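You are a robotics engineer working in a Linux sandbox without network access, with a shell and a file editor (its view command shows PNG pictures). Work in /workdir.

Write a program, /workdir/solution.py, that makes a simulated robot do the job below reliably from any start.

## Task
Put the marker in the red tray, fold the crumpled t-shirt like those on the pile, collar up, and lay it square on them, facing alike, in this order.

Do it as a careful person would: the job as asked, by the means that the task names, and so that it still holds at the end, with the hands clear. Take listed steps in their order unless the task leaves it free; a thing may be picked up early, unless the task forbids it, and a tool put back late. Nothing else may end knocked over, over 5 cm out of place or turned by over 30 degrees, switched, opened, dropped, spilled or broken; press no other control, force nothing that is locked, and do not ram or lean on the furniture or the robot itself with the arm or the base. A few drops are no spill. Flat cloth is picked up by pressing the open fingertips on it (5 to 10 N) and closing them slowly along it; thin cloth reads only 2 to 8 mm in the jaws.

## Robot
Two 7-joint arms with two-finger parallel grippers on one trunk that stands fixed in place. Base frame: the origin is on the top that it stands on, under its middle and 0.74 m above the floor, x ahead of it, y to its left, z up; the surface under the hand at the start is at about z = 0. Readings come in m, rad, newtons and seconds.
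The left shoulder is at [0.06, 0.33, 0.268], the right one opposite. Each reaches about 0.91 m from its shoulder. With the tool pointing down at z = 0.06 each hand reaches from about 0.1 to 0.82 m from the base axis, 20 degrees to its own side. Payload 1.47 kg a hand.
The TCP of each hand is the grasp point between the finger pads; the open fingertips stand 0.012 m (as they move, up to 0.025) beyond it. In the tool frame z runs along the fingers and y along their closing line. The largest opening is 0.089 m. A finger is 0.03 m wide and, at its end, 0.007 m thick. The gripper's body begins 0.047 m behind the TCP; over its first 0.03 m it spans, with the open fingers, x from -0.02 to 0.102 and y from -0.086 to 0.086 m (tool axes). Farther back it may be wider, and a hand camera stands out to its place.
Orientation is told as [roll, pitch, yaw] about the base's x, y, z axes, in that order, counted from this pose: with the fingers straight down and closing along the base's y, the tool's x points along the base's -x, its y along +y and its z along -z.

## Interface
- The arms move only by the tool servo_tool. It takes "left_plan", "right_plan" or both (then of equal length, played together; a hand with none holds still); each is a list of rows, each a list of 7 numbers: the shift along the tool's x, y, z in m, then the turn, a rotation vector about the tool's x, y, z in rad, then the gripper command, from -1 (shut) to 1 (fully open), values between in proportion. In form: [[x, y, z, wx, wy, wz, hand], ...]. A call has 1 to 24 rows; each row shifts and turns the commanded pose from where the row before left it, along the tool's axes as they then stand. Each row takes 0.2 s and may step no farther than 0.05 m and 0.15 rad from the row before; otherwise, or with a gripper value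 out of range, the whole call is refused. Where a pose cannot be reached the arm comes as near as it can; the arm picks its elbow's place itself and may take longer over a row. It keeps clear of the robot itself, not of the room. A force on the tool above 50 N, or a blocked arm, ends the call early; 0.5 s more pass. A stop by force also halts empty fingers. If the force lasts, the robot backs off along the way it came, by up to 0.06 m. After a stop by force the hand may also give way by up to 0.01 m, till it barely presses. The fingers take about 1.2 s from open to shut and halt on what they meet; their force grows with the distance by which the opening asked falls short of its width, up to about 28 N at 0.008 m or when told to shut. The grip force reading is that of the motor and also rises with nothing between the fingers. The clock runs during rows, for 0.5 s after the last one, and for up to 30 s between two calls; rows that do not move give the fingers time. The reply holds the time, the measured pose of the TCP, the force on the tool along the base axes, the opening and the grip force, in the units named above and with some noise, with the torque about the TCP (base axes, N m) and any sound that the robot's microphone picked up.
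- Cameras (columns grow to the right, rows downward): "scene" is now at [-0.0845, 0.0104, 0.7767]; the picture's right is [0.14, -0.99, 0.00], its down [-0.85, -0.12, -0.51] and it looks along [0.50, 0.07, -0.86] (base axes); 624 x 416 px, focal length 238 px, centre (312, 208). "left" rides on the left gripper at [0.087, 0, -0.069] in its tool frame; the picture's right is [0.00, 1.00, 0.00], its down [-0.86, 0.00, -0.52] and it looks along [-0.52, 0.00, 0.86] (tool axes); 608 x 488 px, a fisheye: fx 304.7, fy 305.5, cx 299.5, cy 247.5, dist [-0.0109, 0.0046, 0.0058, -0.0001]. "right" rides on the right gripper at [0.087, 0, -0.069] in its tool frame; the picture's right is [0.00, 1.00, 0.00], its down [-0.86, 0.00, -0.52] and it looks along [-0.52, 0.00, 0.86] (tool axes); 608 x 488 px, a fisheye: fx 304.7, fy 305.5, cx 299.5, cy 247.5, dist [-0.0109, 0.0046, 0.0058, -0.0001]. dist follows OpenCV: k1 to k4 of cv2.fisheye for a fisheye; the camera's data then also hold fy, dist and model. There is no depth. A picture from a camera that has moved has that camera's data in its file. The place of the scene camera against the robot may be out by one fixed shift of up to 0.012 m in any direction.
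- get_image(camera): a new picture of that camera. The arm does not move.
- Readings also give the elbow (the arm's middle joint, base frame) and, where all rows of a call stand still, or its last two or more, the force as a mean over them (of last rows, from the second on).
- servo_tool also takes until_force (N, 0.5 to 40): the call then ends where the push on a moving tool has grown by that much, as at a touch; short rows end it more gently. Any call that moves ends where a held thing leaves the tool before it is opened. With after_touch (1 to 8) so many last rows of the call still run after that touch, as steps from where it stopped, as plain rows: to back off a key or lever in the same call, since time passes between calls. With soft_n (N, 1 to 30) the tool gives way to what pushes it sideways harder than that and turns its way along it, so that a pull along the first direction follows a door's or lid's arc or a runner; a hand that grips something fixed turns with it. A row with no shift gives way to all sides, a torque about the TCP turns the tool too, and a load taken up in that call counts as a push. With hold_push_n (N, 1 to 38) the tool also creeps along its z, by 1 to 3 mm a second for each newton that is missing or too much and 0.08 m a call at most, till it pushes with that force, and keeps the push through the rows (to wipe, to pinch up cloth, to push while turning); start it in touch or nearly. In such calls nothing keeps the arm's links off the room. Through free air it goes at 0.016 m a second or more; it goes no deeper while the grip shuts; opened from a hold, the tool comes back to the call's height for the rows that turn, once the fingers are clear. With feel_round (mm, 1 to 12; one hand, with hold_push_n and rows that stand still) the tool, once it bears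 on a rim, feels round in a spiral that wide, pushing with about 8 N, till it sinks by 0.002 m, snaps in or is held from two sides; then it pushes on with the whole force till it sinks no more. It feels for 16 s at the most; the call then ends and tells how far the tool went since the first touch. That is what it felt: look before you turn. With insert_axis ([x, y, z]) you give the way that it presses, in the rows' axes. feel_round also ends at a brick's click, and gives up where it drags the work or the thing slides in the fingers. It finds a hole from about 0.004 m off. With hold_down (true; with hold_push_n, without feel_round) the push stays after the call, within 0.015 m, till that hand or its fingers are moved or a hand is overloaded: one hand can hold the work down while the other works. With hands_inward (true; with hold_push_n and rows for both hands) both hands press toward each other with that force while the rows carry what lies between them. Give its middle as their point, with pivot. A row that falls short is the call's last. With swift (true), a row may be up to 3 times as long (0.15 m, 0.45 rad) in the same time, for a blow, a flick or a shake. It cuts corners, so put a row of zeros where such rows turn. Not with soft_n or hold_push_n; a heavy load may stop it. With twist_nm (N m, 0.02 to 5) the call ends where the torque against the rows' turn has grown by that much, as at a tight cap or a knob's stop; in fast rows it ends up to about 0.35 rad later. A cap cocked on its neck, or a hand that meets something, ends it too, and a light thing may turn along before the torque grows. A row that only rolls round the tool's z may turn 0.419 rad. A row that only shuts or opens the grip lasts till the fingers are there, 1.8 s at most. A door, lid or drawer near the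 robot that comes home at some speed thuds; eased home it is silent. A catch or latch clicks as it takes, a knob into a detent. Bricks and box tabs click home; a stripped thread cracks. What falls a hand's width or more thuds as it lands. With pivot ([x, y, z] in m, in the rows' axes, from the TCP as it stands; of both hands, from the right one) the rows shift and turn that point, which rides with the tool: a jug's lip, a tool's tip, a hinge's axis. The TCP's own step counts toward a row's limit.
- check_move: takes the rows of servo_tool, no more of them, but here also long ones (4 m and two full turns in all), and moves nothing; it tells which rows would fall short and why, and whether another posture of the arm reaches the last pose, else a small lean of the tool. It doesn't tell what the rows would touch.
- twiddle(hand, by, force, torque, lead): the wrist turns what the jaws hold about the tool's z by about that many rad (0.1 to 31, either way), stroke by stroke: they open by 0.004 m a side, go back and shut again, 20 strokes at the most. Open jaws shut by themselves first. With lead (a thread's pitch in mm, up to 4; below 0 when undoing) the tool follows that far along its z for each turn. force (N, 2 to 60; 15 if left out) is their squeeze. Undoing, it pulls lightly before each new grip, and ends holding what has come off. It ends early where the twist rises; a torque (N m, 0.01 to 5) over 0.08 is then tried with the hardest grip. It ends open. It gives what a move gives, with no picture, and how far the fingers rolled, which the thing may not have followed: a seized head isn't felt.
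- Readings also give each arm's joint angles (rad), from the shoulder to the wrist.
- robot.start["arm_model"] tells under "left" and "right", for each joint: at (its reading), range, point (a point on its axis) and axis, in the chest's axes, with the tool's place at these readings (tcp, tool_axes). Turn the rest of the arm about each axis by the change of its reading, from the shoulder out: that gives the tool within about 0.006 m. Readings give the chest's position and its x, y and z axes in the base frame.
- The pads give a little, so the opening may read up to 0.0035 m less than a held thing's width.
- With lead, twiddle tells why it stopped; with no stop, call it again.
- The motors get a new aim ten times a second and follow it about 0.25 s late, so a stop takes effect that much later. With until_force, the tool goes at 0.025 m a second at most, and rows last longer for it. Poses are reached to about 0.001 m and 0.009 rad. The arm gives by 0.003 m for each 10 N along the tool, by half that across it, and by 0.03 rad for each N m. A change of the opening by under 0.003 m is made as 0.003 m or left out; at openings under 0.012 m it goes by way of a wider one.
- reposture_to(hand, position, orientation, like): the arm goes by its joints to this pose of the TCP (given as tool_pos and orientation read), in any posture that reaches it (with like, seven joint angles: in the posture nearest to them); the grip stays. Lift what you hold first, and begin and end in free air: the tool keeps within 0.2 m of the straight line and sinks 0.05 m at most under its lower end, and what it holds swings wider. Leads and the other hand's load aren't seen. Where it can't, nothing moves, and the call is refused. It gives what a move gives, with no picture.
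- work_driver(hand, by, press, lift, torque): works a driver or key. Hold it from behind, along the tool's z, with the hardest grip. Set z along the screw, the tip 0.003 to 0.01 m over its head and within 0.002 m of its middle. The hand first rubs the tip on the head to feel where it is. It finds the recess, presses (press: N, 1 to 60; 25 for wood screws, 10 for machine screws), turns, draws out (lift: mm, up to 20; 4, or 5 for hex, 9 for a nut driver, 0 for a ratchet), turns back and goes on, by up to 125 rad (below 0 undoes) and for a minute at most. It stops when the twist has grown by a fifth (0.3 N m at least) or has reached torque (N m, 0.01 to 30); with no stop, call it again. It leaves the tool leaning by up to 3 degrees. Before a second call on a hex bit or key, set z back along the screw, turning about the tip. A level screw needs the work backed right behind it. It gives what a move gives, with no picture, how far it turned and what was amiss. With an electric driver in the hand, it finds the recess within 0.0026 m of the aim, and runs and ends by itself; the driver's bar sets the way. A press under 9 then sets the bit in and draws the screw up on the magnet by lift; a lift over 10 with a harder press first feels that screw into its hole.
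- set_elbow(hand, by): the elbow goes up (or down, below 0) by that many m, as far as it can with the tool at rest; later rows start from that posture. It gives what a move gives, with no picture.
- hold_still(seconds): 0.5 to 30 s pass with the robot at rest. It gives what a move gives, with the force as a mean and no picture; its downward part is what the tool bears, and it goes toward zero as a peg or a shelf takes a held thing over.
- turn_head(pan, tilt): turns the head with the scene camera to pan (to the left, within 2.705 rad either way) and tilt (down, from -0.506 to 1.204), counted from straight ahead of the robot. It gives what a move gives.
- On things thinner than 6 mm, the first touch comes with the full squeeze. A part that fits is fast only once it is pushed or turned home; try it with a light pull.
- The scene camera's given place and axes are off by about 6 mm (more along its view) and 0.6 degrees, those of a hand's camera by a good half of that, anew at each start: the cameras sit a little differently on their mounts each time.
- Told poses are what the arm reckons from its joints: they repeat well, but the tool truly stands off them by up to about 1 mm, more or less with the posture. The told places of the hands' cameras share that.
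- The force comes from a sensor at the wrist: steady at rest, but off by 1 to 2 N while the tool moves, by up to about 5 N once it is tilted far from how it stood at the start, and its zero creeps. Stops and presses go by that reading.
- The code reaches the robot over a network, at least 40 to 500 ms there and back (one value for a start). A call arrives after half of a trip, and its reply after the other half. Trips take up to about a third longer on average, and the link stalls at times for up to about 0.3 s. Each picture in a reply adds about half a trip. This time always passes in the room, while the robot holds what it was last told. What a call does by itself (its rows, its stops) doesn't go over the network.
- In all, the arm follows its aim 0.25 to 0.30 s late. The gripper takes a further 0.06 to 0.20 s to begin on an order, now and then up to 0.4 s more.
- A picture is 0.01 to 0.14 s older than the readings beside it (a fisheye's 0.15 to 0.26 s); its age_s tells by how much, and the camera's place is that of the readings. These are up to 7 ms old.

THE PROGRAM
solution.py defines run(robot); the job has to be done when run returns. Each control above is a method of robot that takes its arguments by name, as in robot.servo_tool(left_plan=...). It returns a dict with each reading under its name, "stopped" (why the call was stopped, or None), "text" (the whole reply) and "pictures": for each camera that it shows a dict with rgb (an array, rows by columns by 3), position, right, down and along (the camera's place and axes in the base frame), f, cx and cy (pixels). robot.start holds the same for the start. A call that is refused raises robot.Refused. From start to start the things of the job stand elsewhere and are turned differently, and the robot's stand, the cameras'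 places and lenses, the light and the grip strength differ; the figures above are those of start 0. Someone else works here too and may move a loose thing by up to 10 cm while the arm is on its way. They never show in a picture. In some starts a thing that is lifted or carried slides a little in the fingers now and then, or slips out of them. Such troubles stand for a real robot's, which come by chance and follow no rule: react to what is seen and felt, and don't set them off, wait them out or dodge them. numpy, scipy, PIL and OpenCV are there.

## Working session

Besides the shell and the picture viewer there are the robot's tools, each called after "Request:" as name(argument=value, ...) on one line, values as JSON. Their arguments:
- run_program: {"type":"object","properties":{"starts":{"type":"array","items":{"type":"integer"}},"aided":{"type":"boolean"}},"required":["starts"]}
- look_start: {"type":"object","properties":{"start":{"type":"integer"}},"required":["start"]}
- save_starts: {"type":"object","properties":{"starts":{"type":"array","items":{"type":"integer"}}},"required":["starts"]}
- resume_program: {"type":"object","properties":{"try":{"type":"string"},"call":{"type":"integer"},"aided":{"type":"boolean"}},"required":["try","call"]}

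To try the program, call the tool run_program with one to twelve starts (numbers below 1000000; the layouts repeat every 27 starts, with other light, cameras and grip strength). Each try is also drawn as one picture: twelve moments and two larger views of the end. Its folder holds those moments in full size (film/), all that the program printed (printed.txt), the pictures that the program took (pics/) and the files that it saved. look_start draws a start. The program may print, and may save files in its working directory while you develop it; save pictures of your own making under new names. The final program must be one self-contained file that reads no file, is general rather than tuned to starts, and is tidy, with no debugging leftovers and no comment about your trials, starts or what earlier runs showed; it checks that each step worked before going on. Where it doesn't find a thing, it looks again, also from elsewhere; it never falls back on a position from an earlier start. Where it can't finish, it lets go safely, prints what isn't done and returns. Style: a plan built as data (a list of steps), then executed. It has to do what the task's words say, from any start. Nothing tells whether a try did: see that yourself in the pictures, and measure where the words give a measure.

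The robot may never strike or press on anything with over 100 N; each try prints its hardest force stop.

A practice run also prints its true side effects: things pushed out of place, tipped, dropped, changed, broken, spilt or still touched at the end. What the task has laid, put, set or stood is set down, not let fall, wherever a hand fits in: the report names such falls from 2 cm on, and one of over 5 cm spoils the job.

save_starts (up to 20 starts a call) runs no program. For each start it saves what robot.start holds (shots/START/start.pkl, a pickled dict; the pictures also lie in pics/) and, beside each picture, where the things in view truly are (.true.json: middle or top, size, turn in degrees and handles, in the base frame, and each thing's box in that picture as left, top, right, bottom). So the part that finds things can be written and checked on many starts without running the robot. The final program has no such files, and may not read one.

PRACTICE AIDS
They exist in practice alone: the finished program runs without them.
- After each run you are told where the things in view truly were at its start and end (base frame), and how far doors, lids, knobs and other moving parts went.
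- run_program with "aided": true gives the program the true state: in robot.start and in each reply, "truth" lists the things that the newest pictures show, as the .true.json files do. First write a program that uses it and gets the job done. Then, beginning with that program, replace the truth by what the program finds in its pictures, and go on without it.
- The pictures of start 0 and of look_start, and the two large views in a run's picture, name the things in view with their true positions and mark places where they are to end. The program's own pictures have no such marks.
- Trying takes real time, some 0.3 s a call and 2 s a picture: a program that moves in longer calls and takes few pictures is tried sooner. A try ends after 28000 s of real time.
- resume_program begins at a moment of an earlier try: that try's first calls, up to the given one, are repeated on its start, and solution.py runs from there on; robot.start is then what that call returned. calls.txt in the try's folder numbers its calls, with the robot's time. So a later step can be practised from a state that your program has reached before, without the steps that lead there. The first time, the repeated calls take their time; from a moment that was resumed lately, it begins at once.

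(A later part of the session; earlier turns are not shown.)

```bash
cd /workdir; cat src/b_see.py
```

```text
# ---------------------------------------------------------------- seeing

CELL = 0.002
GRID_X = np.arange(-0.10, 0.76, CELL)
GRID_Y = np.arange(-0.50, 0.92, CELL)
GRID = np.stack(np.meshgrid(GRID_X, GRID_Y, indexing="ij"), axis=-1)
MAST = (GRID[..., 0] < 0.07) & (np.abs(GRID[..., 1]) < 0.25)


def project(picture, points):
    """Pixel (column, row) of points in the base frame."""
    d = points - picture["position"]
    x, y, z = d @ picture["right"], d @ picture["down"], d @ picture["along"]
    if picture.get("model") == "fisheye":
        r = np.hypot(x, y) + 1e-9
        t = np.arctan2(r, z)
        scale = t * np.polyval([*picture["dist"][::-1], 1.0], t * t) / r
    else:
        scale = 1.0 / np.maximum(z, 1e-6)
    return (picture["cx"] + picture["f"] * scale * x,
            picture["cy"] + picture.get("fy", picture["f"]) * scale * y)


def disc(radius):
    n = 2 * int(round(radius / CELL)) + 1
    return cv2.getStructuringElement(cv2.MORPH_ELLIPSE, (n, n))


def morph(mask, operation, radius):
    return cv2.morphologyEx(mask.astype(np.uint8), operation, disc(radius)) > 0


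def blobs(mask, least_area):
    """Connected parts of a mask, the largest first."""
    count, labels, stats, _ = cv2.connectedComponentsWithStats(mask.astype(np.uint8))
    order = sorted(range(1, count), key=lambda i: -stats[i, cv2.CC_STAT_AREA])
    return [labels == i for i in order if stats[i, cv2.CC_STAT_AREA] * CELL ** 2 >= least_area]


def sample(image, points):
    """Values of a map of the table at (x, y) points."""
    cells = (np.asarray(points) - GRID[0, 0]) / CELL
    return ndimage.map_coordinates(image, np.moveaxis(cells, -1, 0), output=float, order=1, mode="nearest")


def outline(mask):
    """The outer boundary of a mask's largest part, as (x, y) points."""
    found = cv2.findContours(mask.astype(np.uint8), cv2.RETR_EXTERNAL, cv2.CHAIN_APPROX_NONE)[0]
    return max(found, key=cv2.contourArea)[:, 0, ::-1] * CELL + GRID[0, 0]


def long_axis(points):
    """Middle, heading, length and width of an elongated patch of points."""
    middle = points.mean(axis=0)
    spread, axes = np.linalg.eigh(np.cov((points - middle).T))
    return middle, heading_of(axes[:, 1]), *np.sqrt(12 * spread[::-1])


class Box:
    """A rectangle on the table; its length lies along `heading`."""

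    def __init__(self, middle, heading, length=0.0, width=0.0):
        self.middle, self.heading = np.array(middle, float), heading
        self.length, self.width = length, width
        self.along, self.across = unit(heading), unit(heading + 90)

    @classmethod
    def between(cls, start, toward):
        """A frame at one place that heads toward another."""
        return cls(start, heading_of(np.subtract(toward, start)))

    @classmethod
    def around(cls, points, near=0.0):
        """The smallest box round the points, with its length within 45 degrees of `near`."""
        angle = cv2.minAreaRect((points * 1000).astype(np.float32))[2]
        frame = cls((0, 0), nearest_turn(angle, near, 90))
        local = frame.local(points)
        low, high = local.min(axis=0), local.max(axis=0)
        return cls(frame.at(*(low + high) / 2), frame.heading, *(high - low))

    def at(self, along, across):
        return self.middle + along * self.along + across * self.across

    def local(self, points):
        return (np.asarray(points) - self.middle) @ np.array([self.along, self.across]).T

    def moved(self, shift):
        return Box(self.middle + shift, self.heading, self.length, self.width)

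    def y_range(self):
        half = (abs(self.along[1]) * self.length + abs(self.across[1]) * self.width) / 2
        return self.middle[1] - half, self.middle[1] + half

    def covers(self, points, margin=0.0):
        return np.all(np.abs(self.local(points)) <= np.array([self.length, self.width]) / 2 + margin, axis=-1)


class View:
    """A picture redrawn as a map of the level plane at `height`, with the table's colour taken out."""

    def __init__(self, picture, height=0.0):
        self.picture, self.height = picture, height
        rgb = np.asarray(picture["rgb"], np.float32)
        column, row = project(picture, np.dstack([GRID, np.full(GRID.shape[:2], height)]))
        self.seen = (column > 1) & (column < rgb.shape[1] - 2) & (row > 1) & (row < rgb.shape[0] - 2)
        if picture.get("model") == "fisheye":
            self.seen &= (np.hypot(column - picture["cx"], row - picture["cy"]) < 325) & (row < 420)
        flat = cv2.remap(rgb, column.astype(np.float32), row.astype(np.float32), cv2.INTER_LINEAR)
        self.rgb = cv2.GaussianBlur(flat, (0, 0), 0.6) / self.white(rgb) + 1e-3
        red, green, blue = np.moveaxis(self.rgb, -1, 0)
        self.grey = self.rgb.mean(axis=-1)
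        fingers = (self.grey < 0.3) & (blue < 1.2 * red) & (red < 1.4 * green) & (row > 240)
        self.seen &= ~morph(morph(fingers, cv2.MORPH_OPEN, 0.004), cv2.MORPH_DILATE, 0.006)
        self.blue = self.seen & (blue > 1.33 * red) & (blue > 1.15 * green) & (blue > 0.08)
        self.red = self.seen & (red > 1.7 * green) & (red > 1.7 * blue) & (green < 1.25 * blue) & (red > 0.2)
        warm = self.seen & (red > 1.35 * blue) & (green > 1.15 * blue) & (red > 0.3)
        self.yellow = warm & (green > 0.74 * red) & (green > 1.6 * blue)
        self.orange = warm & (green < 0.78 * red) & ~self.red

    @staticmethod
    def white(rgb):
        """The colour of the bright, nearly grey things in a picture: the table and the arms."""
        pixels = rgb[::4, ::4].reshape(-1, 3)
        pixels = pixels[(pixels.min(axis=1) > 0.72 * pixels.max(axis=1)) & (pixels.min(axis=1) > 40)]
        if len(pixels) < 100:
            return np.full(3, 180.0, np.float32)
        light = pixels.sum(axis=1)
        return np.median(pixels[light >= np.percentile(light, 60)], axis=0)

    def cloth(self, edge):
        """Where cloth lies this side of the table's far edge, print included."""
        mask = morph(self.blue & (GRID[..., 0] < edge) & ~MAST, cv2.MORPH_OPEN, CELL)
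        printed = morph(mask, cv2.MORPH_CLOSE, 0.02) & morph(self.orange, cv2.MORPH_DILATE, 0.07)
        return ndimage.binary_fill_holes(mask | printed)


def find_table_edge(view):
    """The x of the table's far edge: the farthest straight step from a bright top down to the floor."""
    neutral = view.rgb.min(axis=-1)
    step = np.zeros_like(neutral)
    step[3:-3] = neutral[:-6] - neutral[6:]
    bright = np.roll(neutral, 3, axis=0) > 0.6
    usable = morph(view.seen, cv2.MORPH_ERODE, 0.01) & (np.abs(GRID[..., 1] - 0.2) < 0.5)
    votes = (np.clip(step, 0, 0.3) * (bright & usable)).sum(axis=1) * (GRID_X > 0.3)
    votes = ndimage.uniform_filter1d(votes, 3)
    if votes.max() * CELL < 0.03:
        return None
    peak = np.flatnonzero(votes > 0.6 * votes.max())[-1]
    near = slice(peak - 8, peak + 4)
    return float(np.average(GRID_X[near], weights=votes[near] ** 2))


MARKER_LENGTH, MARKER_RADIUS, MARKER_CAP = 0.13, 0.01, 0.038


def find_marker(picture):
    """The marker as a Box: its yellow cap, and the way in which a barrel leads off from that."""
    view = View(picture, MARKER_RADIUS)
    for cap in blobs(morph(view.yellow, cv2.MORPH_OPEN, CELL), 2.5e-4):
        middle, axis, length, width = long_axis(GRID[cap])
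        if not (length < 0.06 and 0.012 < width < 0.035):
            continue
        light = np.minimum(view.rgb[..., 2], 1.3)
        best = None
        for heading in np.concatenate([axis + np.arange(-30, 31), axis + np.arange(150, 211)]):
            frame = Box(middle, heading)
            along, across = np.meshgrid(np.arange(0.026, 0.104, 0.003), np.arange(-0.015, 0.0151, 0.0015))
            strip = sample(light, frame.at(along[..., None], across[..., None]))
            slope = np.median(np.diff(strip, axis=0), axis=1)
            barrel = np.percentile(strip[7:14], 20)
            score = np.abs(slope).sum() * min(barrel, 0.7) ** 2
            if best is None or score > best[0]:
                best = score, frame
        frame = best[1]
        return Box(frame.at((MARKER_LENGTH - MARKER_CAP) / 2, 0), frame.heading, MARKER_LENGTH, 2 * MARKER_RADIUS)
    return None


def cloth_round(picture, marker):
    """Whether there is cloth where the fingers would stand beside the marker."""
    view = View(picture)
    return view.blue[Box(marker.middle, marker.heading, 0.04, 0.07).covers(GRID)].mean() > 0.05


TRAY_RIM = 0.025


def find_tray(picture):
    view = View(picture, 0.8 * TRAY_RIM)
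    for part in blobs(morph(view.red, cv2.MORPH_CLOSE, 0.006), 0.008):
        if (morph(part, cv2.MORPH_DILATE, 0.004) & ~view.seen).any():
            continue
        points = cv2.convexHull(GRID[part].astype(np.float32))[:, 0]
        return Box.around(points, long_axis(GRID[part])[1])
    return None


def find_prints(view):
    """Each chest print as a Box at its orange bar, heading from the collar toward the hem."""
    prints = []
    letters = view.seen & (view.rgb.min(axis=-1) > 0.45) & ~view.orange
    letters &= morph(view.blue, cv2.MORPH_CLOSE, 0.014)
    for bar in blobs(morph(view.orange & morph(view.blue, cv2.MORPH_CLOSE, 0.02), cv2.MORPH_CLOSE, 0.004), 4e-4):
        middle, axis, length, width = long_axis(GRID[bar])
        if length < 0.07 or width > 0.03:
            continue
        sides = [Box(middle + 0.03 * unit(axis + turn), axis + turn, 0.04, length) for turn in (90, -90)]
        collar_side = max(sides, key=lambda side: (letters & side.covers(GRID)).sum())
        prints.append(Box(middle, nearest_turn(collar_side.heading + 180, 0), width, length))
    return prints


PILE_HEIGHT = 0.04


def find_pile(picture, edge, height=PILE_HEIGHT, apart_from=None):
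    """The pile as a Box heading from its collar toward its fold."""
    view = View(picture, height - 0.008)
    cloth = view.cloth(edge)
    if apart_from is not None:
        cloth &= ~apart_from.covers(GRID, 0.002)
    for core in blobs(morph(cloth, cv2.MORPH_OPEN, 0.05), 0.07):
        marks = [mark for mark in find_prints(View(picture, height)) if sample(core, [mark.middle])[0] > 0.5]
        if not marks:
            continue
        rough = Box.around(GRID[core], marks[0].heading)
        if core.sum() * CELL ** 2 < 0.85 * rough.length * rough.width:
            continue
        local = rough.local(GRID[cloth & rough.covers(GRID, 0.035)])
        ends = np.percentile(local[np.abs(local[:, 1]) < rough.width / 2 - 0.02, 0], [0.1, 99.7])
        middle = rough.at(ends.mean(), 0)
        pile = Box(middle, rough.heading, ends[1] - ends[0], rough.width)
        if not (pile.covers(GRID, 0.005) & ~view.seen).any():
            return pile
    return None


def find_heap(picture, edge, pile):
    """The crumpled shirt: its mask and the print on it."""
    view = View(picture, 0.012)
    parts = blobs(view.cloth(edge) & ~pile.covers(GRID, 0.02), 0.02)
    marks = [mark for mark in find_prints(view) if parts and sample(parts[0], [mark.middle])[0] > 0.5]
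    return (parts[0], marks[0]) if marks else None


def sleeve_grip(heap, mark, from_tip):
    """On the heap, the sleeve leads off sideways from the print. Gives a spot just inside its upper edge,
    the heading from there toward the hem, and the heading from the print toward the sleeve."""
    border = outline(heap)
    sideways = mark.local(border)[:, 1]
    out = mark.across * np.sign(sideways.max() + sideways.min())
    tip = border[np.argmax(border @ (out - 0.5 * mark.along))]
    ring = border[np.abs(np.linalg.norm(border - tip, axis=1) - from_tip) < CELL]
    on_edge = ring[np.argmin(ring @ mark.along)]
    heading = heading_of(tip - on_edge)
    inward = max((1, -1), key=lambda turn: unit(heading + 90 * turn) @ mark.along)
    return on_edge + 0.022 * unit(heading + 90 * inward), heading + 68 * inward, heading_of(out)


def corner_grip(cloth, toward, inset=0.028):
    """A spot just inside the corner of a mask that lies farthest along `toward`, and the way it points."""
    points = GRID[cloth]
    reach = points @ toward
    tip = points[reach > reach.max() - 0.006].mean(axis=0)
    heading = heading_of(tip - points[np.linalg.norm(points - tip, axis=1) < 0.06].mean(axis=0))
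    return tip - inset * unit(heading), heading


# Half of a flat t-shirt's outline, from the neck to the hem: (down from the collar, out from the middle).
CUT = np.array([(0.022, 0.0), (0.016, 0.045), (0.0, 0.077), (0.012, 0.090), (0.048, 0.215), (0.138, 0.383),
                (0.282, 0.320), (0.265, 0.252), (0.675, 0.242)])
SHIRT_LENGTH, HALF_HEM = CUT[-1]
FAR_HALF = CUT * [1, -1]
NECKLINE = np.vstack([CUT[3:0:-1], FAR_HALF[:5]])


def along_polyline(corners, spacing=0.008):
    return np.concatenate([np.linspace(a, b, max(2, int(np.linalg.norm(b - a) / spacing)), endpoint=False)
                           for a, b in zip(corners, corners[1:])])


class Silhouette:
    """The cloth seen in several pictures, and those parts of its border that lie against the bare table."""

    def __init__(self, pictures, edge, pile, height=0.004):
        views = [View(picture, height) for picture in pictures]
        nearness = [view.seen / np.linalg.norm(GRID - view.picture["position"][:2], axis=-1).clip(0.01)
                    for view in views]
        best = np.argmax(nearness, axis=0)
        self.cloth = np.choose(best, [view.cloth(edge) for view in views])
        self.known = np.any([view.seen for view in views], axis=0) & (GRID[..., 0] < edge - 0.004) & ~MAST
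        if pile is not None:
            self.known &= ~pile.covers(GRID, 0.025)
        self.cloth &= self.known
        bare = self.known & ~self.cloth
        self.depth = CELL * (ndimage.distance_transform_edt(~bare) - ndimage.distance_transform_edt(~self.cloth))

    def fit(self, model, guess, reach=0.1, turn=12):
        """Where an outline given in a Box's own axes lies near that Box, and the share of it that matches."""
        def placed(pose):
            return Box(pose[:2], pose[2]).at(model[:, :1], model[:, 1:])

        def misses(pose):
            points = placed(pose)
            return sample(self.depth, points) * sample(self.known, points)

        worth = self.known * (np.exp(-(self.depth / 0.008) ** 2) - 0.35)
        shifts = np.mgrid[-reach:reach:0.007, -reach:reach:0.007].reshape(2, -1).T
        best = -np.inf
        for heading in guess.heading + np.arange(-turn, turn + 1, 2.0):
            scores = sample(worth, placed([*guess.middle, heading]) + shifts[:, None]).sum(axis=1)
            if scores.max() > best:
                best, pose = scores.max(), np.array([*guess.middle + shifts[scores.argmax()], heading])
        play = np.array([0.01, 0.01, 2.5])
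        pose = optimize.least_squares(misses, pose, loss="soft_l1", f_scale=0.003, x_scale=play,
                                      bounds=(pose - play, pose + play)).x
        visible = sample(self.known, placed(pose)) > 0.9
        match = np.mean(np.abs(misses(pose))[visible] < 0.012) if visible.sum() >= 20 else 0.0
        return Box(pose[:2], pose[2]), match

    def border(self, frame, stations, side):
        """How far from the frame's axis the cloth ends on one side, at each station; NaN where it is not seen."""
        steps = np.arange(0, 0.45, CELL / 2)
        found = []
        for station in stations:
            ray = frame.at(station, side * steps[:, None])
            well_clear = (sample(self.depth, ray) < -0.01) & (sample(self.known, ray) > 0.99)
            on_cloth = np.flatnonzero(((sample(self.cloth, ray) > 0.5) & (np.cumsum(well_clear) == 0))[:-5])
            ends_in_view = len(on_cloth) and sample(self.known, ray[[on_cloth[-1] + 4]])[0] > 0.99
            found.append(steps[on_cloth[-1] + 1] if ends_in_view else np.nan)
        return np.array(found)

    def band(self, frame, stations, width=None):
        """The frame moved on to the middle line of a band of cloth, with the band's width there; None if its
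        sides are not seen. With `width`, one side is enough."""
        left, right = (straight_line(stations, self.border(frame, stations, side)) for side in (1, -1))
        if width and (left is None) != (right is None):
            left, right = (width - right, right) if left is None else (left, width - left)
        if left is None or right is None:
            return None
        axis = (left - right) / 2
        heading = frame.heading + math.degrees(math.atan(axis(1) - axis(0)))
        return Box(frame.at(0, axis(0)), heading, width=left(0) + right(0))

    def end(self, frame, offsets, way):
        """How far the cloth reaches along a frame (way 1) or against it (-1), at each offset from its axis."""
        return self.border(Box(frame.middle, frame.heading - 90), -np.asarray(offsets), way)


def straight_line(stations, values):
    """A line through values that may have gaps and strays, as a function; None with too few of them."""
    good = np.isfinite(values)
    if good.sum() < 6:
        return None
    stations, values = stations[good], values[good]
    first, second = np.triu_indices(len(values), 3)
    slope = np.median((values[second] - values[first]) / (stations[second] - stations[first]))
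    return np.poly1d([slope, np.median(values - slope * stations)])
```

```bash
cd /workdir; cat src/c_move.py
```

```text
# ---------------------------------------------------------------- moving

HANDS = ("left", "right")
SHOULDERS = {"left": np.array([0.06, 0.33, 0.268]), "right": np.array([0.06, -0.33, 0.268])}
FINGERS_DOWN = np.diag([-1.0, 1.0, -1.0])
UPPER_ARM, FOREARM, ELBOW_BACK = 0.298, 0.351, 0.24
FINGERTIP, FINGER_WIDTH = 0.025, 0.03
WIDE_OPEN = 0.089
ROW_TIME, ROW_TURN, MOST_ROWS = 0.2, 0.135, 24
JOINT_SENSES = {"left": -1, "right": 1}


class At:
    """An aim for one hand's fingertips. What is left out stays as it is.

    The fingers close across `yaw`, and the camera sits opposite to it. `lean` is the (x, y) angle by
    which they point away from straight down; left out, it is the least that the arm needs."""

    def __init__(self, place=None, z=None, yaw=None, grip=None, lean=None):
        self.place, self.z, self.yaw, self.grip, self.lean = place, z, yaw, grip, lean


def needed_lean(hand, tip, wish=(0.0, 0.0)):
    """The lean nearest to `wish` that keeps the wrist within reach and the elbow off the wall behind the robot."""
    offset = tip - SHOULDERS[hand]
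    distance = np.hypot(*offset[:2])
    outward = offset[:2] / distance
    sideways = wish - (wish @ outward) * outward
    for lean in sorted(range(-70, 81), key=lambda lean: abs(lean - wish @ outward)):
        sin, cos = math.sin(math.radians(lean)), math.cos(math.radians(lean))
        out, up = distance - 0.272 * sin - 0.076 * cos, offset[2] + 0.272 * cos - 0.076 * sin
        wrist = math.hypot(out, up)
        if 0.17 <= wrist <= 0.615:
            spread = math.acos((UPPER_ARM ** 2 + wrist ** 2 - FOREARM ** 2) / (2 * UPPER_ARM * wrist))
            if math.atan2(out, up) - spread > -ELBOW_BACK:
                return sideways + lean * outward
    return sideways + 65 * outward


def tool_pose(state):
    """TCP and axes for a hand's state: fingertip x, y, z, yaw, lean x, lean y, opening."""
    axes = (Rotation.from_rotvec(np.radians([state[5], -state[4], 0.0]))
            * Rotation.from_euler("z", state[3], degrees=True)).as_matrix() @ FINGERS_DOWN
    return state[:3] - FINGERTIP * axes[:, 2], axes


class Hands:
    """Both arms, moved through aims in the base frame."""

    def __init__(self, robot):
        self.robot, self.reading = robot, robot.start
        self.state = {}
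        for hand in HANDS:
            opening = self.opening(hand)
            self.state[hand] = self.measured(hand, 180.0, opening if opening > 0.025 else 0.0)

    def opening(self, hand):
        return self.reading[hand + "_gripper_width"]

    def holds(self, hand):
        return self.state[hand][6] == 0 and self.opening(hand) > 0.0012

    def tip(self, hand):
        return self.state[hand][:3].copy()

    def measured(self, hand, yaw_near, opening):
        turn = Rotation.from_euler("xyz", self.reading[hand + "_orientation"])
        fingers = turn.apply([0.0, 0.0, -1.0])
        lean = math.degrees(math.acos(np.clip(-fingers[2], -1, 1))) * unit(heading_of(fingers))
        upright = Rotation.from_rotvec(np.radians([-lean[1], lean[0], 0.0])) * turn
        yaw = nearest_turn(heading_of(upright.apply([1.0, 0.0, 0.0])), yaw_near)
        return np.array([*(self.reading[hand + "_tool_pos"] + FINGERTIP * fingers), yaw, *lean, opening])

    def note(self, reply):
        """Take in a reply. A hand that was stopped or fell short goes on from where it is."""
        self.reading = {**self.reading, **reply}
        for hand, state in self.state.items():
            now = self.measured(hand, state[3], state[6])
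            astray = np.linalg.norm(now[:3] - state[:3]) > 0.015 or np.abs(now - state)[3:6].max() > 6
            if reply["stopped"] or astray:
                self.state[hand] = now
        return reply["stopped"]

    @staticmethod
    def aimed(hand, state, aim):
        state = state.copy()
        for index, value in ((slice(0, 2), aim.place), (2, aim.z), (3, aim.yaw), (6, aim.grip)):
            if value is not None:
                state[index] = value
        if aim.lean is not None:
            state[4:6] = aim.lean
        elif aim.place is not None:
            state[4:6] = needed_lean(hand, state[:3])
        return state

    @staticmethod
    def steps(start, end, speed):
        """The states, a row apart, that lead from one state of the hands to another."""
        count = 1
        for hand in end:
            change = end[hand] - start[hand]
            turn = math.radians(math.hypot(change[3], np.linalg.norm(change[4:6])))
            count = max(count, np.linalg.norm(change[:3]) / (speed * ROW_TIME), turn / ROW_TURN)
        count = math.ceil(count - 1e-6)
        return [{hand: start[hand] + (end[hand] - start[hand]) * i / count for hand in end}
                for i in range(1, count + 1)]

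    def rows(self, hand, states):
        position, axes = tool_pose(self.state[hand])
        rows = []
        for state in states:
            next_position, next_axes = tool_pose(state[hand])
            turn = Rotation.from_matrix(axes.T @ next_axes).as_rotvec()
            grip = np.clip(2 * state[hand][6] / WIDE_OPEN - 1, -1, 1)
            rows.append([float(v) for v in (*axes.T @ (next_position - position), *turn, grip)])
            position, axes = next_position, next_axes
        return rows

    def move(self, *waypoints, speed=0.22, until_force=None):
        """Pass through waypoints, each a dict of hand -> At. With `until_force`, tells whether it touched."""
        hands = [hand for hand in HANDS if any(hand in waypoint for waypoint in waypoints)]
        path = [{hand: self.state[hand] for hand in hands}]
        for waypoint in waypoints:
            goal = {hand: self.aimed(hand, path[-1][hand], waypoint.get(hand, At())) for hand in hands}
            path += self.steps(path[-1], goal, speed)
        path = path[1:]
        guard = {"until_force": until_force} if until_force else {}
        for _ in range(12):
            path = self.steps(self.state, path[0], speed) + path[1:]
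            count = math.ceil(len(path) / math.ceil(len(path) / MOST_ROWS))
            part, path = path[:count], path[count:]
            plans = {hand + "_plan": self.rows(hand, part) for hand in hands}
            self.state.update(part[-1])
            stopped = self.note(self.robot.servo_tool(**plans, **guard))
            if stopped and not until_force:
                raise Trouble(f"a move was stopped: {stopped}")
            if stopped or not path:
                return bool(stopped)
        raise Trouble("an arm cannot follow its path")

    def reposture(self, hand, aim):
        """Go by the joints to the posture with the elbow straight up and the wrist free to turn either way."""
        state = self.aimed(hand, self.state[hand], aim)
        position, axes = tool_pose(state)
        angles = Rotation.from_matrix(axes @ FINGERS_DOWN).as_euler("xyz")
        bearing = heading_of(state[:3] - SHOULDERS[hand])
        swing, twist = JOINT_SENSES[hand] * np.radians([bearing, bearing + 180 - state[3]])
        reply = self.robot.reposture_to(hand=hand, position=position.tolist(), orientation=angles.tolist(),
                                        like=[float(swing), -0.4, 0.0, 1.9, 0.0, 1.5, float(twist)])
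        self.state[hand] = state
        self.note(reply)

    def straighten_elbows(self):
        """Elbows drift sideways as the arms work, and then toward the wall; set them straight again."""
        for hand in HANDS:
            if abs(self.reading[hand + "_joint angles"][2]) > 0.3:
                self.reposture(hand, At())

    def raise_elbow(self, hand):
        self.note(self.robot.set_elbow(hand=hand, by=0.05))

    def touch(self, hand, lowest, force):
        """Lower a hand till it presses with `force`, and give the height of its fingertips there."""
        if not self.move({hand: At(z=lowest)}, speed=0.1, until_force=force):
            raise Trouble(f"the {hand} hand felt nothing beneath it")
        return self.tip(hand)[2]

    def picture(self, camera):
        """A picture taken after the camera has come to rest."""
        return self.robot.get_image(camera=camera)["pictures"][camera]
```

```bash
cd /workdir; head -c 29000 src/d_job.py
```

```text
# ---------------------------------------------------------------- the job

PINCH = 0.04
MARKER_GRIP = 0.04
SLEEVE_FROM_TIP = 0.10
CURTAIN_GRIPS = {"left": (0.655, 0.228), "right": (0.105, 0.260)}
FAR_GRIPS = {"left": (0.635, 0.232), "right": (0.145, 0.335)}
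MAY_OVERHANG = {"left": 0.03, "right": 0.085}
HAUL_GRIPS = {"left": (0.640, 0.190), "right": (0.078, 0.205)}
CAMERA_OUTWARD = {"left": 180, "right": 0}
SWEEP = 0.045
STRETCH = 90.0
TABLE_DEPTHS = (0.47, 0.57, 0.62)
CURTAIN_ENDS = {"left": ((0.165, 0.200, 0.222), (0.200, 0.180, 0.173)),
                "right": ((0.125, 0.144, 0.157), (0.225, 0.212, 0.207))}
HEM_PLACES = (0.285, 0.301, 0.317)
NEAREST_COLLAR = -0.165
HEM_ON_PILE = 0.065
RIGHT_FOOT = -0.38
HEM_CORNER = np.array([(-0.09, 0.0), (0.0, 0.0), (0.0, 0.09)])
FOLD_ALLOWANCE = 0.045
FOLD_FLOORS = {"left": PILE_HEIGHT + 0.012, "right": 0.026}
STRIP_WIDTH = 0.255
WIDEST_FOLDS = {"left": 0.136, "right": 0.150}
SHOULDER_GRIP = (0.034, 0.031)
SHOULDER_SPAN = 0.205
PACKET_HEIGHT = 0.018
BOTH_HALVES = 0.645
COLLAR_ROOM = 0.02
SIDES = {"left": 1, "right": -1}
SIDE_YAWS = {"left": 180, "right": 360}
FOUR_PLIES = 0.0057
SURVEYS = (
    {"left": At((0.36, 0.57), 0.42, 180, WIDE_OPEN, (6, 0)), "right": At((0.38, -0.04), 0.38, 180, lean=(6, 0))},
    {"left": At((0.42, 0.52), 0.50, 190, WIDE_OPEN, (3, 0)), "right": At((0.45, -0.12), 0.45, 160, lean=(5, 0))},
    {"left": At((0.28, 0.62), 0.50, 170, WIDE_OPEN, (10, 0)), "right": At((0.30, 0.02), 0.50, 200, lean=(15, 0))},
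)
MARKER_VIEWS = [SURVEYS[0]["left"], At((0.38, 0.12), 0.42, 180, WIDE_OPEN), SURVEYS[1]["left"], SURVEYS[2]["left"],
                At((0.32, -0.12), 0.40, 170)]
OVERVIEW = {"left": At((0.40, 0.44), 0.42, 180, lean=(2, 0)), "right": At((0.38, -0.03), 0.42, 180, lean=(3, 0))}
PUSH_YAWS = {"left": 135, "right": 180}
RIGHT_ASIDE = At((0.38, -0.56), 0.36, 180, lean=(5, 0))


class Job:
    """What is known of the table, and the steps of the job."""

    def __init__(self, robot):
        self.hands = Hands(robot)
        self.edge = self.tray = self.pile = self.tray_home = self.pile_home = None
        self.shirt = self.folds = self.far_parts = None
        self.span = self.skew = self.hem = self.packet = self.from_print = self.hold = None
        self.from_hem = 0.03

    # ---- looking and handling

    def search(self, name, find, views):
        """Look from one place after another till `find` gives something for the hands' pictures."""
        for view in views:
            if view:
                self.hands.move(view)
            found = find()
            if found is not None:
                return found
        raise Trouble(f"{name} was not found")

    def pinch(self, spots, top, opening=PINCH, thickest=WIDE_OPEN):
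        """Press the open fingertips on the cloth and close them along it. A hand that misses, or that catches
        too much, tries farther in. `spots`: hand -> (place, yaw, the heading that leads farther on to the cloth)."""
        hands = self.hands
        for limit in (thickest, WIDE_OPEN, WIDE_OPEN):
            hands.move({hand: At(place, top + 0.05, yaw, opening) for hand, (place, yaw, _) in spots.items()},
                       {hand: At(place, top) for hand, (place, _, _) in spots.items()})
            heights = {hand: hands.touch(hand, -0.006, 5.0) for hand in spots}
            hands.move({hand: At(z=heights[hand] - 0.001, grip=opening / 2) for hand in spots},
                       {hand: At(grip=0.0) for hand in spots})
            spots = {hand: (place + 0.012 * unit(inward), yaw, inward) for hand, (place, yaw, inward) in spots.items()
                     if not hands.holds(hand) or hands.opening(hand) > limit}
            if not spots:
                return
            dbg("missed", spots)
            hands.move({hand: At(grip=opening) for hand in spots})
            hands.move({hand: At(z=top + 0.02) for hand in spots})
        raise Trouble("the fingers do not catch the cloth")

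    def push(self, hand, box, goal, gap):
        """Slide a box-shaped thing to `goal` with a hand's open fingers, which come down `gap` behind its side."""
        hands = self.hands
        shift, turn = goal.middle - box.middle, nearest_turn(goal.heading - box.heading, 0, 180)
        inward = nearest_turn(box.heading, heading_of(shift), 90)
        depth = np.abs(box.local(box.middle + unit(inward))) @ (box.length, box.width) / 2
        aside = -depth * math.tan(math.radians(heading_of(shift) - inward - turn / 2))
        yaw = nearest_turn(inward, PUSH_YAWS[hand], 180)

        def fingers(share, back, height=0.0):
            place = Box(box.middle + share * shift, inward + share * turn).at(-depth - FINGER_WIDTH / 2 - back, aside)
            dip = WIDE_OPEN / 2 * math.radians(np.linalg.norm(needed_lean(hand, np.array([*place, 0.0]))))
            return {hand: At(place, height + dip - 0.005, yaw + share * turn, WIDE_OPEN)}

        hands.reposture(hand, At(box.middle, 0.26, yaw))
        hands.move(fingers(0, gap, 0.14), fingers(0, gap, 0.045))
        if hands.move(fingers(0, gap), speed=0.1, until_force=6.0):
            raise Trouble("the fingers landed on something beside it")
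        hands.move(fingers(0, 0), fingers(0.5, 0), fingers(1, 0), speed=0.07)
        hands.move(fingers(1, gap), fingers(1, gap, 0.045), fingers(1, gap, 0.14))

    def off_step(self, spots):
        """The first of some spots at which both fingers stand on the pile, or both beside it."""
        level = [spot for spot in spots if self.pile.covers(spot, 0.04) == self.pile.covers(spot, -0.035)]
        return (level or spots)[0]

    def check_hold(self, *hands):
        for hand in hands:
            if not self.hands.holds(hand):
                raise Trouble(f"the {hand} hand holds no cloth")

    def draw_together(self, by, rise=0.0):
        tips = {hand: self.hands.tip(hand) for hand in HANDS}
        middle = (tips["left"] + tips["right"]) / 2
        return {hand: At(tip[:2] + by / 2 * unit(heading_of(middle - tip)), tip[2] + rise) for hand, tip in tips.items()}

    def let_go(self, sweeps=None):
        """Slacken the cloth between the hands, so that it cannot hook on the fingertips, open them and rise.
        A hand with a sweep first brushes that way, which unrolls the edge that it held."""
        hands = self.hands
        for _ in range(2):
            dbg("ease", self.tension())
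            if self.tension() > 0.4:
                hands.move(self.draw_together(min(self.tension() / STRETCH, 0.025)), speed=0.05)
        hands.move({hand: At(grip=PINCH + 0.01) for hand in HANDS})
        low, high = self.draw_together(0.015, 0.008), self.draw_together(0.015, 0.09)
        for hand, sweep in (sweeps or {}).items():
            low[hand].place = high[hand].place = low[hand].place + sweep
        forward = (max(0.30 - min(aim.place[0] for aim in high.values()), 0.0), 0.0)
        clear = {hand: At(high[hand].place + forward, 0.22) for hand in HANDS}
        hands.move(low, high, clear, OVERVIEW)
        hands.straighten_elbows()

    def stand_clear(self):
        """Set down on the table whatever the hands hold, open them and lift them away."""
        hands = self.hands
        holding = [hand for hand in HANDS if hands.holds(hand)]
        if holding:
            back = (max(max(hands.tip(hand)[0] for hand in holding) - self.edge + 0.12, 0.0), 0.0)
            hands.move({hand: At(hands.tip(hand)[:2] - back, min(hands.tip(hand)[2], 0.10)) for hand in HANDS},
                       speed=0.15)
            hands.move({hand: At(z=0.0) for hand in holding}, speed=0.1, until_force=3.0)
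        hands.move({hand: At(grip=max(hands.opening(hand), PINCH)) for hand in HANDS})
        hands.move({hand: At(z=max(hands.tip(hand)[2], 0.12)) for hand in HANDS},
                   {hand: At(hands.tip(hand)[:2], max(hands.tip(hand)[2], 0.25)) for hand in HANDS})

    def silhouette(self, height=0.004):
        return Silhouette([self.hands.picture(hand) for hand in HANDS], self.edge, self.pile, height)

    # ---- getting ready

    def get_ready(self):
        self.hands.reposture("right", RIGHT_ASIDE)
        self.hands.reposture("left", SURVEYS[0]["left"])

    def survey(self):
        def table_and_pile():
            picture = self.hands.picture("left")
            edge = find_table_edge(View(picture))
            pile = edge and find_pile(picture, edge)
            return (edge, pile) if pile else None

        left_views = [{"left": view["left"]} for view in SURVEYS]
        self.edge, self.pile = self.search("the pile", table_and_pile, [None] + left_views[1:])
        self.tray = self.search("the tray", lambda: find_tray(self.hands.picture("right")),
                                [None, {"right": At((0.45, -0.42), 0.45)}, {"right": At((0.28, -0.4), 0.5)}])

    # ---- the marker

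    def pick_marker(self):
        hands = self.hands

        def look():
            return find_marker(hands.picture("left"))

        marker = self.search("the marker", look, [{"left": view} for view in MARKER_VIEWS])
        for _ in range(4):
            yaw = nearest_turn(marker.heading, 150, 180)
            hands.move({"left": At(marker.middle, 0.11, yaw, MARKER_GRIP + 0.03)})
            expected, marker = marker, self.search("the marker", look, [None, {"left": At(z=0.3)}])
            if np.linalg.norm(marker.middle - expected.middle) < 0.025:
                break
        yaw = nearest_turn(marker.heading, yaw, 180)
        on_cloth = cloth_round(hands.picture("left"), marker)
        dbg("marker", marker.middle, marker.heading, on_cloth)
        hands.move({"left": At(marker.middle, 0.08, yaw, MARKER_GRIP)}, {"left": At(z=0.07 if on_cloth else 0.028)})
        height = hands.touch("left", -0.006, 2.0 if on_cloth else 3.0)
        if height > 0.01 and not on_cloth:
            raise Trouble("the fingers landed on something beside the marker")
        hands.move({"left": At(z=height + (0.007 if on_cloth else 0.002))}, {"left": At(grip=0.0)})
        hands.move({"left": At(z=max(height + 0.05, 0.08))})
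        self.check_marker_held()

    def check_marker_held(self):
        if not 0.012 < self.hands.opening("left") < 0.026:
            raise Trouble("the marker is not in the fingers")

    def put_marker(self):
        hands = self.hands
        yaw = nearest_turn(self.tray.heading, 160, 180)
        before = self.tray.middle + (0.0, 0.13)
        over_heap = [{"left": At((self.edge - 0.18, 0.25), 0.085)}] if hands.tip("left")[1] > 0.3 else []
        hands.move(*over_heap, {"left": At(before, 0.085, yaw)})
        self.tray = self.search("the tray", lambda: find_tray(hands.picture("right")) or
                                find_tray(hands.picture("left")), [None, {"left": At(z=0.25)}])
        yaw = nearest_turn(self.tray.heading, yaw, 180)
        self.check_marker_held()
        hands.move({"left": At(self.tray.middle, 0.07, yaw)}, {"left": At(z=0.03)})
        hands.touch("left", -0.006, 2.5)
        hands.move({"left": At(grip=MARKER_GRIP)})

    def check_marker(self):
        hands = self.hands
        hands.move({"left": At(z=max(hands.tip("left")[2], 0.15))}, {"left": At(self.tray.middle, 0.15, grip=0.06)})
        picture = hands.picture("left")
        self.tray = find_tray(picture) or self.tray
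        self.check_in_tray(picture)

    def check_in_tray(self, picture):
        marker = find_marker(picture)
        if marker is None or not self.tray.covers([marker.at(0.05, 0), marker.at(-0.05, 0)]).all():
            raise Trouble("the marker is not in the tray")

    # ---- making room

    def look_at_tray(self):
        """Find the tray again from above, and give the picture."""
        def look():
            picture = self.hands.picture("right")
            tray = find_tray(picture)
            return (tray, picture) if tray else None

        x, y = max(self.tray.middle[0] + 0.03, 0.42), self.tray.middle[1]
        self.tray, picture = self.search("the tray", look, [
            {"right": At((x + dx, y), z, 180, WIDE_OPEN)} for dx, z in ((0.0, 0.30), (0.06, 0.45))])
        dbg("tray", self.tray.middle, self.tray.heading, self.tray.length, self.tray.width)
        return picture

    def collar_place(self):
        """The y of the spread shirt's collar: within the right hand's reach, with just the hem on the pile."""
        return max(self.pile.y_range()[0] + HEM_ON_PILE - SHIRT_LENGTH, NEAREST_COLLAR)

    def clear_tray(self):
        """Slide the tray aside if it stands where the shirt is to be spread; it goes back afterwards."""
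        self.hands.move({"left": OVERVIEW["left"]})
        self.pile = find_pile(self.hands.picture("left"), self.edge) or self.pile
        for _ in range(3):
            self.look_at_tray()
            tray = self.tray
            lacking = min(tray.y_range()[1] + 0.05 - self.collar_place(), tray.middle[1] - RIGHT_FOOT)
            if lacking < 0.015:
                return
            self.tray_home = self.tray_home or tray
            goal = tray.moved((np.clip(0.28 - tray.middle[0], 0, 0.3 * lacking), -lacking))
            self.push("right", tray, goal, 0.012)
            self.tray = goal
        raise Trouble("the tray does not slide aside")

    def return_tray(self):
        if self.tray is None:
            return
        for _ in range(3):
            picture = self.look_at_tray()
            tray, home = self.tray, self.tray_home or self.tray
            if np.linalg.norm(home.middle - tray.middle) < 0.025:
                self.tray_home = None
                return self.check_in_tray(picture)
            self.push("right", tray, home, 0.015)
            self.tray = home
        raise Trouble("the tray is not back in its place")

    # ---- spreading the shirt, with the near side folded in

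    def take_heap(self):
        """The right hand takes the sleeve that lies on top, and the left hand the heap's other end."""
        hands = self.hands
        heap, mark = self.search("the shirt", lambda: find_heap(hands.picture("right"), self.edge, self.pile),
                                 (OVERVIEW, *SURVEYS))
        sleeve, downward, outward = sleeve_grip(heap, mark, SLEEVE_FROM_TIP)
        cloth = View(hands.picture("left"), 0.02).cloth(self.edge) & ~self.pile.covers(GRID, 0.015)
        end, heading = corner_grip(cloth & morph(heap, cv2.MORPH_DILATE, 0.02), -unit(outward), 0.03)
        dbg("heap", sleeve, downward, end, heading)
        self.pinch({"right": (sleeve, nearest_turn(downward, 200, 180), downward),
                    "left": (end, nearest_turn(heading, 250, 180), heading + 180)}, 0.045)

    def shake_out(self):
        """Hang the shirt up, so that it unrolls, and trail its lowest corner on to the table."""
        hands = self.hands
        tips = {hand: hands.tip(hand)[:2] for hand in HANDS}
        span, heading = np.linalg.norm(tips["left"] - tips["right"]), heading_of(tips["left"] - tips["right"])
        yaws = {hand: hands.state[hand][3] - heading for hand in HANDS}

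        def held(place, z, heading):
            return {hand: At(place + side * span / 2 * unit(heading), z, yaws[hand] + heading)
                    for hand, side in (("left", 1), ("right", -1))}

        hands.move(held((tips["left"] + tips["right"]) / 2 + (0.04, 0), 0.2, heading),
                   held((self.edge + 0.02, 0.12), 0.56, 80))
        self.check_hold("left", "right")
        dbg_picture(self, "scene")
        hands.move(held((self.edge + 0.03, 0.10), 0.42, 75), held((0.33, 0.11), 0.28, 70),
                   held((self.edge - 0.31, 0.14), 0.30, 68))
        dbg_picture(self, "scene")
        hands.move({"left": At((0.28, 0.31), 0.05), "right": At(z=0.2)})
        hands.move({"left": At(grip=0.06)})
        hands.move({"left": At(z=0.16)}, {"left": At((self.edge - 0.09, 0.12), 0.25, 180, PINCH)})
        self.check_hold("right")

    def take_hem(self):
        hands = self.hands
        seen = Silhouette([hands.picture("left")], self.edge, self.pile)
        dbg_picture(self, "scene")
        tip, heading = corner_grip(blobs(seen.cloth, 0.01)[0], unit(-22), 0.0)
        corner, match = seen.fit(along_polyline(HEM_CORNER, 0.005), Box(tip, heading + 45), 0.025, 24)
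        dbg("hem corner", tip, heading, corner.middle, corner.heading, match)
        if match < 0.8:
            raise Trouble("no corner of the hem lies flat")
        self.pinch({"left": (corner.at(-0.02, 0.022), corner.heading + 180, corner.heading + 135)}, 0.025)

    def tension(self):
        """How hard the cloth between the hands pulls."""
        line = unit(heading_of(self.hands.tip("left") - self.hands.tip("right")))
        forces = self.hands.reading["right_contact_force"], self.hands.reading["left_contact_force"]
        return np.subtract(*forces)[:2] @ line / 2

    def spread(self):
        """Hang the shirt out beyond the table's edge and draw it back over the edge, which smooths it."""
        hands = self.hands
        span = 0.56
        right = max(self.collar_place(), self.tray.y_range()[1] + 0.03) + 0.105
        out = self.edge + 0.12

        def curtain(x, z, aside=0.0, slack=0.0):
            return {"left": At((x, right - aside + span - slack), z, 270), "right": At((x, right - aside), z, 270)}

        hands.move({"left": At(hands.tip("left")[:2] + (0.03, 0.08), 0.2), "right": At((0.32, right - 0.10), 0.30)},
                   curtain(0.52, 0.53, 0.10, 0.01))
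        self.check_hold("left", "right")
        hands.move(curtain(out + 0.03, 0.53, 0.06), curtain(out, 0.40, 0.015))
        dbg("tension", self.tension())
        span += np.clip((1.3 - self.tension()) / STRETCH, -0.025, 0.015)
        for hand in HANDS:
            hands.raise_elbow(hand)
        dbg_picture(self, "scene")
        left = right + span
        hands.move({"left": At((self.edge + 0.06, left), 0.075), "right": At((self.edge + 0.06, right), 0.055)},
                   {"left": At((0.38, left), 0.075), "right": At((0.30, right + 0.005), 0.055)})
        (left_x, left_z), (right_x, right_z) = ([np.interp(self.edge, TABLE_DEPTHS, values)
                                                 for values in CURTAIN_ENDS[hand]] for hand in HANDS)
        hands.move({"left": At((left_x, left), left_z), "right": At((right_x, right + 0.003), right_z)})
        hands.move({"left": At((max(left_x, 0.205), left - 0.004), 0.135), "right": At((0.14, right + 0.007), 0.165)})
        self.check_hold("left", "right")
        self.shirt = Box.between((0.255, right - 0.105), (np.interp(self.edge, TABLE_DEPTHS, HEM_PLACES), left))

    def flap_path(self, side, stations, grips, folds, arc):
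        """Waypoints that carry a side's flap over its fold line; `arc` holds shares of the way and of the height."""
        waypoints = []
        for share, lift in arc:
            waypoint = {}
            for hand in HANDS:
                end = 2 * folds[hand] - grips[hand] + FOLD_ALLOWANCE
                place = self.shirt.at(stations[hand], side * (grips[hand] + share * (end - grips[hand])))
                height = FOLD_FLOORS[hand] * min(1, 0.5 + share) + lift * (grips[hand] - folds[hand])
                waypoint[hand] = At(place, height)
            waypoints.append(waypoint)
        return waypoints

    def fold_near_side(self):
        hands = self.hands
        seen = Silhouette([hands.picture("right")], self.edge, self.pile)
        collar, match = seen.fit(along_polyline(FAR_HALF[:6]), self.shirt, 0.06, 4)
        self.shirt = Box.between(collar.middle, self.shirt.at(SHIRT_LENGTH, 0))
        dbg("near side", self.shirt.middle, self.shirt.heading, match)
        if match < 0.6:
            raise Trouble("the shirt's shoulder does not lie flat")
        stations = {hand: self.shirt.local(hands.tip(hand)[:2])[0] for hand in HANDS}
        grips = {hand: CURTAIN_GRIPS[hand][1] for hand in HANDS}
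        folds = {hand: STRIP_WIDTH / 2 for hand in HANDS}
        arc = ((0.65, 0.65), (0.93, 0.5), (1.05, 0.27), (1.0, 0.0))
        hands.move(*self.flap_path(1, stations, grips, folds, arc), speed=0.12)
        self.check_hold("left", "right")
        dbg_picture(self, "right")
        self.let_go({"left": -SWEEP * self.shirt.across})

    # ---- the far side

    def room(self, frame, station):
        """How far out from a frame's axis, on its far side, the fingers still stand on the table."""
        return (self.edge - 0.03 - frame.at(station, 0)[0]) / -frame.across[0]

    def look_at_far_side(self):
        seen = self.silhouette()
        collar, match = seen.fit(along_polyline(NECKLINE), self.shirt, 0.04, 6)
        shirt = Box.between(collar.middle, (self.seam_frame(seen) or self.shirt).at(SHIRT_LENGTH, 0))
        stations = np.arange(0.06, 0.62, 0.015)
        near = straight_line(stations, seen.border(shirt, stations, 1))
        dbg("far side", shirt.middle, shirt.heading, match, near and near([0.1, 0.65]))
        if match < 0.7 or near is None:
            raise Trouble("the shirt does not lie flat")
        self.shirt = shirt
        self.folds = {hand: min(STRIP_WIDTH - near(FAR_GRIPS[hand][0]), WIDEST_FOLDS[hand]) for hand in HANDS}
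        self.far_parts = {hand: shirt for hand in HANDS}

    def seam_frame(self, seen):
        """Where the shirt would lie, going by the hem end of its far seam alone; None if that is not seen."""
        ends = seen.border(self.shirt, np.arange(0.55, 0.65, 0.01), -1)
        if np.isfinite(ends).sum() < 4:
            return None
        dbg("seam", np.round(ends, 3))
        return Box(self.shirt.at(0, HALF_HEM - np.nanmedian(ends)), self.shirt.heading)

    def haul_in(self):
        """Where the far side hangs over the edge, a pleat along its fold line brings it on to the table."""
        hands, shirt = self.hands, self.shirt
        short = {hand: grip - self.room(shirt, station) for hand, (station, grip) in FAR_GRIPS.items()}
        dbg("short", short)
        if all(short[hand] < MAY_OVERHANG[hand] for hand in HANDS):
            return
        self.pinch({hand: (shirt.at(station, -min(grip, self.room(shirt, station) + 0.008)), shirt.heading + 90,
                           shirt.heading + 90) for hand, (station, grip) in HAUL_GRIPS.items()}, 0.02)
        spots = {hand: hands.tip(hand)[:2] for hand in HANDS}
        hauls = {hand: max(2 * (-shirt.local(spots[hand])[1] - self.folds[hand]) - 0.015, 0.05) for hand in HANDS}
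        hands.move(*[{hand: At(spots[hand] + share * hauls[hand] * shirt.across,
                               FOLD_FLOORS[hand] / 2 + lift * hauls[hand]) for hand in HANDS}
                     for share, lift in ((0.2, 0.3), (0.6, 0.4), (1.0, 0.1))], speed=0.10)
        self.check_hold("left", "right")
        self.let_go()
        seen = self.silhouette(0.006)
        self.far_parts = {hand: Box(shirt.at(0, hauls[hand] + 0.01), shirt.heading) for hand in HANDS}
        self.far_parts["left"] = self.seam_frame(seen) or self.far_parts["left"]
        dbg("hauled", hauls, spots)

    def fold_far_side(self):
        hands, parts = self.hands, self.far_parts
        spots = {}
        for hand, (station, grip) in FAR_GRIPS.items():
            part = parts[hand]
            along_edge = [part.at(at, -min(grip, self.room(part, at))) for at in station - np.arange(0, 0.16, 0.01)]
            spots[hand] = self.off_step(along_edge), part.heading + CAMERA_OUTWARD[hand], part.heading + 90
        self.pinch(spots, 0.045)
        held = {hand: parts[hand].local(hands.tip(hand)[:2]) for hand in HANDS}
        stations, grips = {hand: held[hand][0] for hand in HANDS}, {hand: -held[hand][1] for hand in HANDS}
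        arc = ((0.12, 0.36), (0.4, 0.64), (0.7, 0.48), (1.0, 0.0))
        hands.move(*self.flap_path(-1, stations, grips, self.folds, arc), speed=0.14)
        self.check_hold("left", "right")
        self.let_go({"left": SWEEP * self.shirt.across})

    # ---- in half

    def lift_shoulders(self):
        """Pinch the side flaps at the shoulders, so that the sleeves hang inward and the collar stays straight."""
        hands = self.hands
        seen = self.silhouette(0.008)
        strip = seen.band(self.shirt, np.arange(0.06, 0.62, 0.015))
        if strip is None:
            raise Trouble("the folded sides are not seen")
        spots = {}
        for hand, side in SIDES.items():
            fold = np.median(seen.border(strip, [0.06, 0.07, 0.08], -side))
            corner = 0.15 - seen.end(Box(strip.at(0.15, 0), strip.heading), [-side * (fold - 0.012)], -1)[0]
            spots[hand] = strip.at(corner + SHOULDER_GRIP[0], -side * (fold - SHOULDER_GRIP[1]))
        dbg("strip", strip.middle, strip.heading, strip.width, spots)
        if not np.isfinite(list(spots.values())).all():
            raise Trouble("the shoulders are not seen")
        self.pinch({hand: (spots[hand], strip.heading + 90, strip.heading) for hand in HANDS}, 0.035, 0.03, FOUR_PLIES)
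        middle = self.note_span(strip.heading)
        self.span = SHOULDER_SPAN
        aloft = np.array([min(0.38, self.edge - 0.155), max(-0.14, self.tray.y_range()[1] + 0.03)])
        heading = heading_of(strip.at(SHIRT_LENGTH, 0) * (1, 0) + (0.0, 0.25) - aloft)
        hands.move(self.shoulders(middle + (0.015, 0.025), 0.07, strip.heading),
                   self.shoulders((0.4 * middle[0] + 0.6 * aloft[0], aloft[1]), 0.22, (strip.heading + heading) / 2),
                   self.shoulders(aloft, 0.39, heading), speed=0.18)
        self.check_hold("left", "right")

    def note_span(self, heading):
        """Keep in mind how the hands hold the shoulders; gives the place midway between them."""
        left, right = (self.hands.tip(hand)[:2] for hand in HANDS)
        self.span = np.linalg.norm(left - right) + 0.004
        self.skew = nearest_turn(heading_of(right - left) - heading - 90, 0)
        return (left + right) / 2

    def shoulders(self, place, z, heading):
        frame = Box(place, heading + self.skew)
        return {hand: At(frame.at(0, -side * self.span / 2), z, heading + 90) for hand, side in SIDES.items()}

    def fold_in_half(self):
        hands = self.hands
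        dbg_picture(self, "scene")
        seen = self.silhouette(0.008)
        held = (hands.tip("left")[:2] + hands.tip("right")[:2]) / 2
        lying = blobs(morph(seen.cloth & (GRID[..., 1] > held[1] + 0.16), cv2.MORPH_OPEN, 0.02), 0.02)
        if not lying:
            raise Trouble("the lower half is not seen")
        rough = Box.between(held, GRID[lying[0]].mean(axis=0))
        reach = np.percentile(rough.local(GRID[lying[0]])[:, 0], 97)
        lower = seen.band(Box(rough.at(reach - 0.05, 0), rough.heading), np.arange(-0.07, 0.02, 0.008))
        if lower is None or abs(lower.width - STRIP_WIDTH) > 0.06:
            raise Trouble("the lower half does not lie flat")
        axis = Box(lower.middle, heading_of(lower.middle - held))
        ends = seen.end(axis, np.arange(-0.09, 0.091, 0.01), 1)
        if not np.isfinite(ends).any():
            raise Trouble("the hem is not seen")
        hem = Box(axis.at(np.nanmedian(ends), 0), axis.heading, width=lower.width)
        dbg("hem", hem.middle, hem.heading, hem.width, lower.heading)

        def along_hem(*path):
            return [self.shoulders(hem.at(ahead, 0), z, hem.heading) for ahead, z in path]

        hands.move(*along_hem((-0.30, 0.30), (-0.12, 0.18), (-0.028, 0.085), (-0.012, 0.028)), speed=0.16)
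        self.check_hold("left", "right")
        hands.move({hand: At(grip=0.03) for hand in HANDS})
        hands.move(*along_hem((0.025, 0.026), (0.05, 0.05), (0.062, 0.08)), speed=0.12)
        dbg_picture(self, "right")
        hands.move(self.shoulders(hem.at(0.03, -0.04), 0.15, hem.heading), OVERVIEW)
        hands.straighten_elbows()
        self.hem = hem

    # ---- onto the pile

    def measure_packet(self):
        pictures = [self.hands.picture(hand) for hand in HANDS]
        seen = Silhouette(pictures, self.edge, self.pile, 0.012)
        frame = seen.band(Box(self.hem.at(-0.13, 0), self.hem.heading - 180), np.arange(-0.10, 0.15, 0.01),
                          self.pile.width)
        if frame is None:
            raise Trouble("the folded shirt's sides are not seen")
        fold, collar = (seen.end(frame, np.arange(-0.11, 0.111, 0.01), way) for way in (1, -1))
        dbg("ends", np.round(collar, 3), np.round(fold, 3), frame.local(self.hem.middle))
        if not np.isfinite(collar).any():
            raise Trouble("the folded shirt's collar is not seen")
        collar = np.nanpercentile(collar, 90)
        fold = np.nanmedian(fold) if np.isfinite(fold).any() else self.pile.length - collar
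        self.packet = Box(frame.at((fold - collar) / 2, 0), frame.heading, fold + collar, frame.width)
        dbg("packet", self.packet.middle, self.packet.heading, self.packet.length, self.packet.width)
        marks = [mark for mark in find_prints(View(pictures[1], PACKET_HEIGHT)) if self.packet.covers(mark.middle)]
        if not marks:
            raise Trouble("the print does not show on top
```

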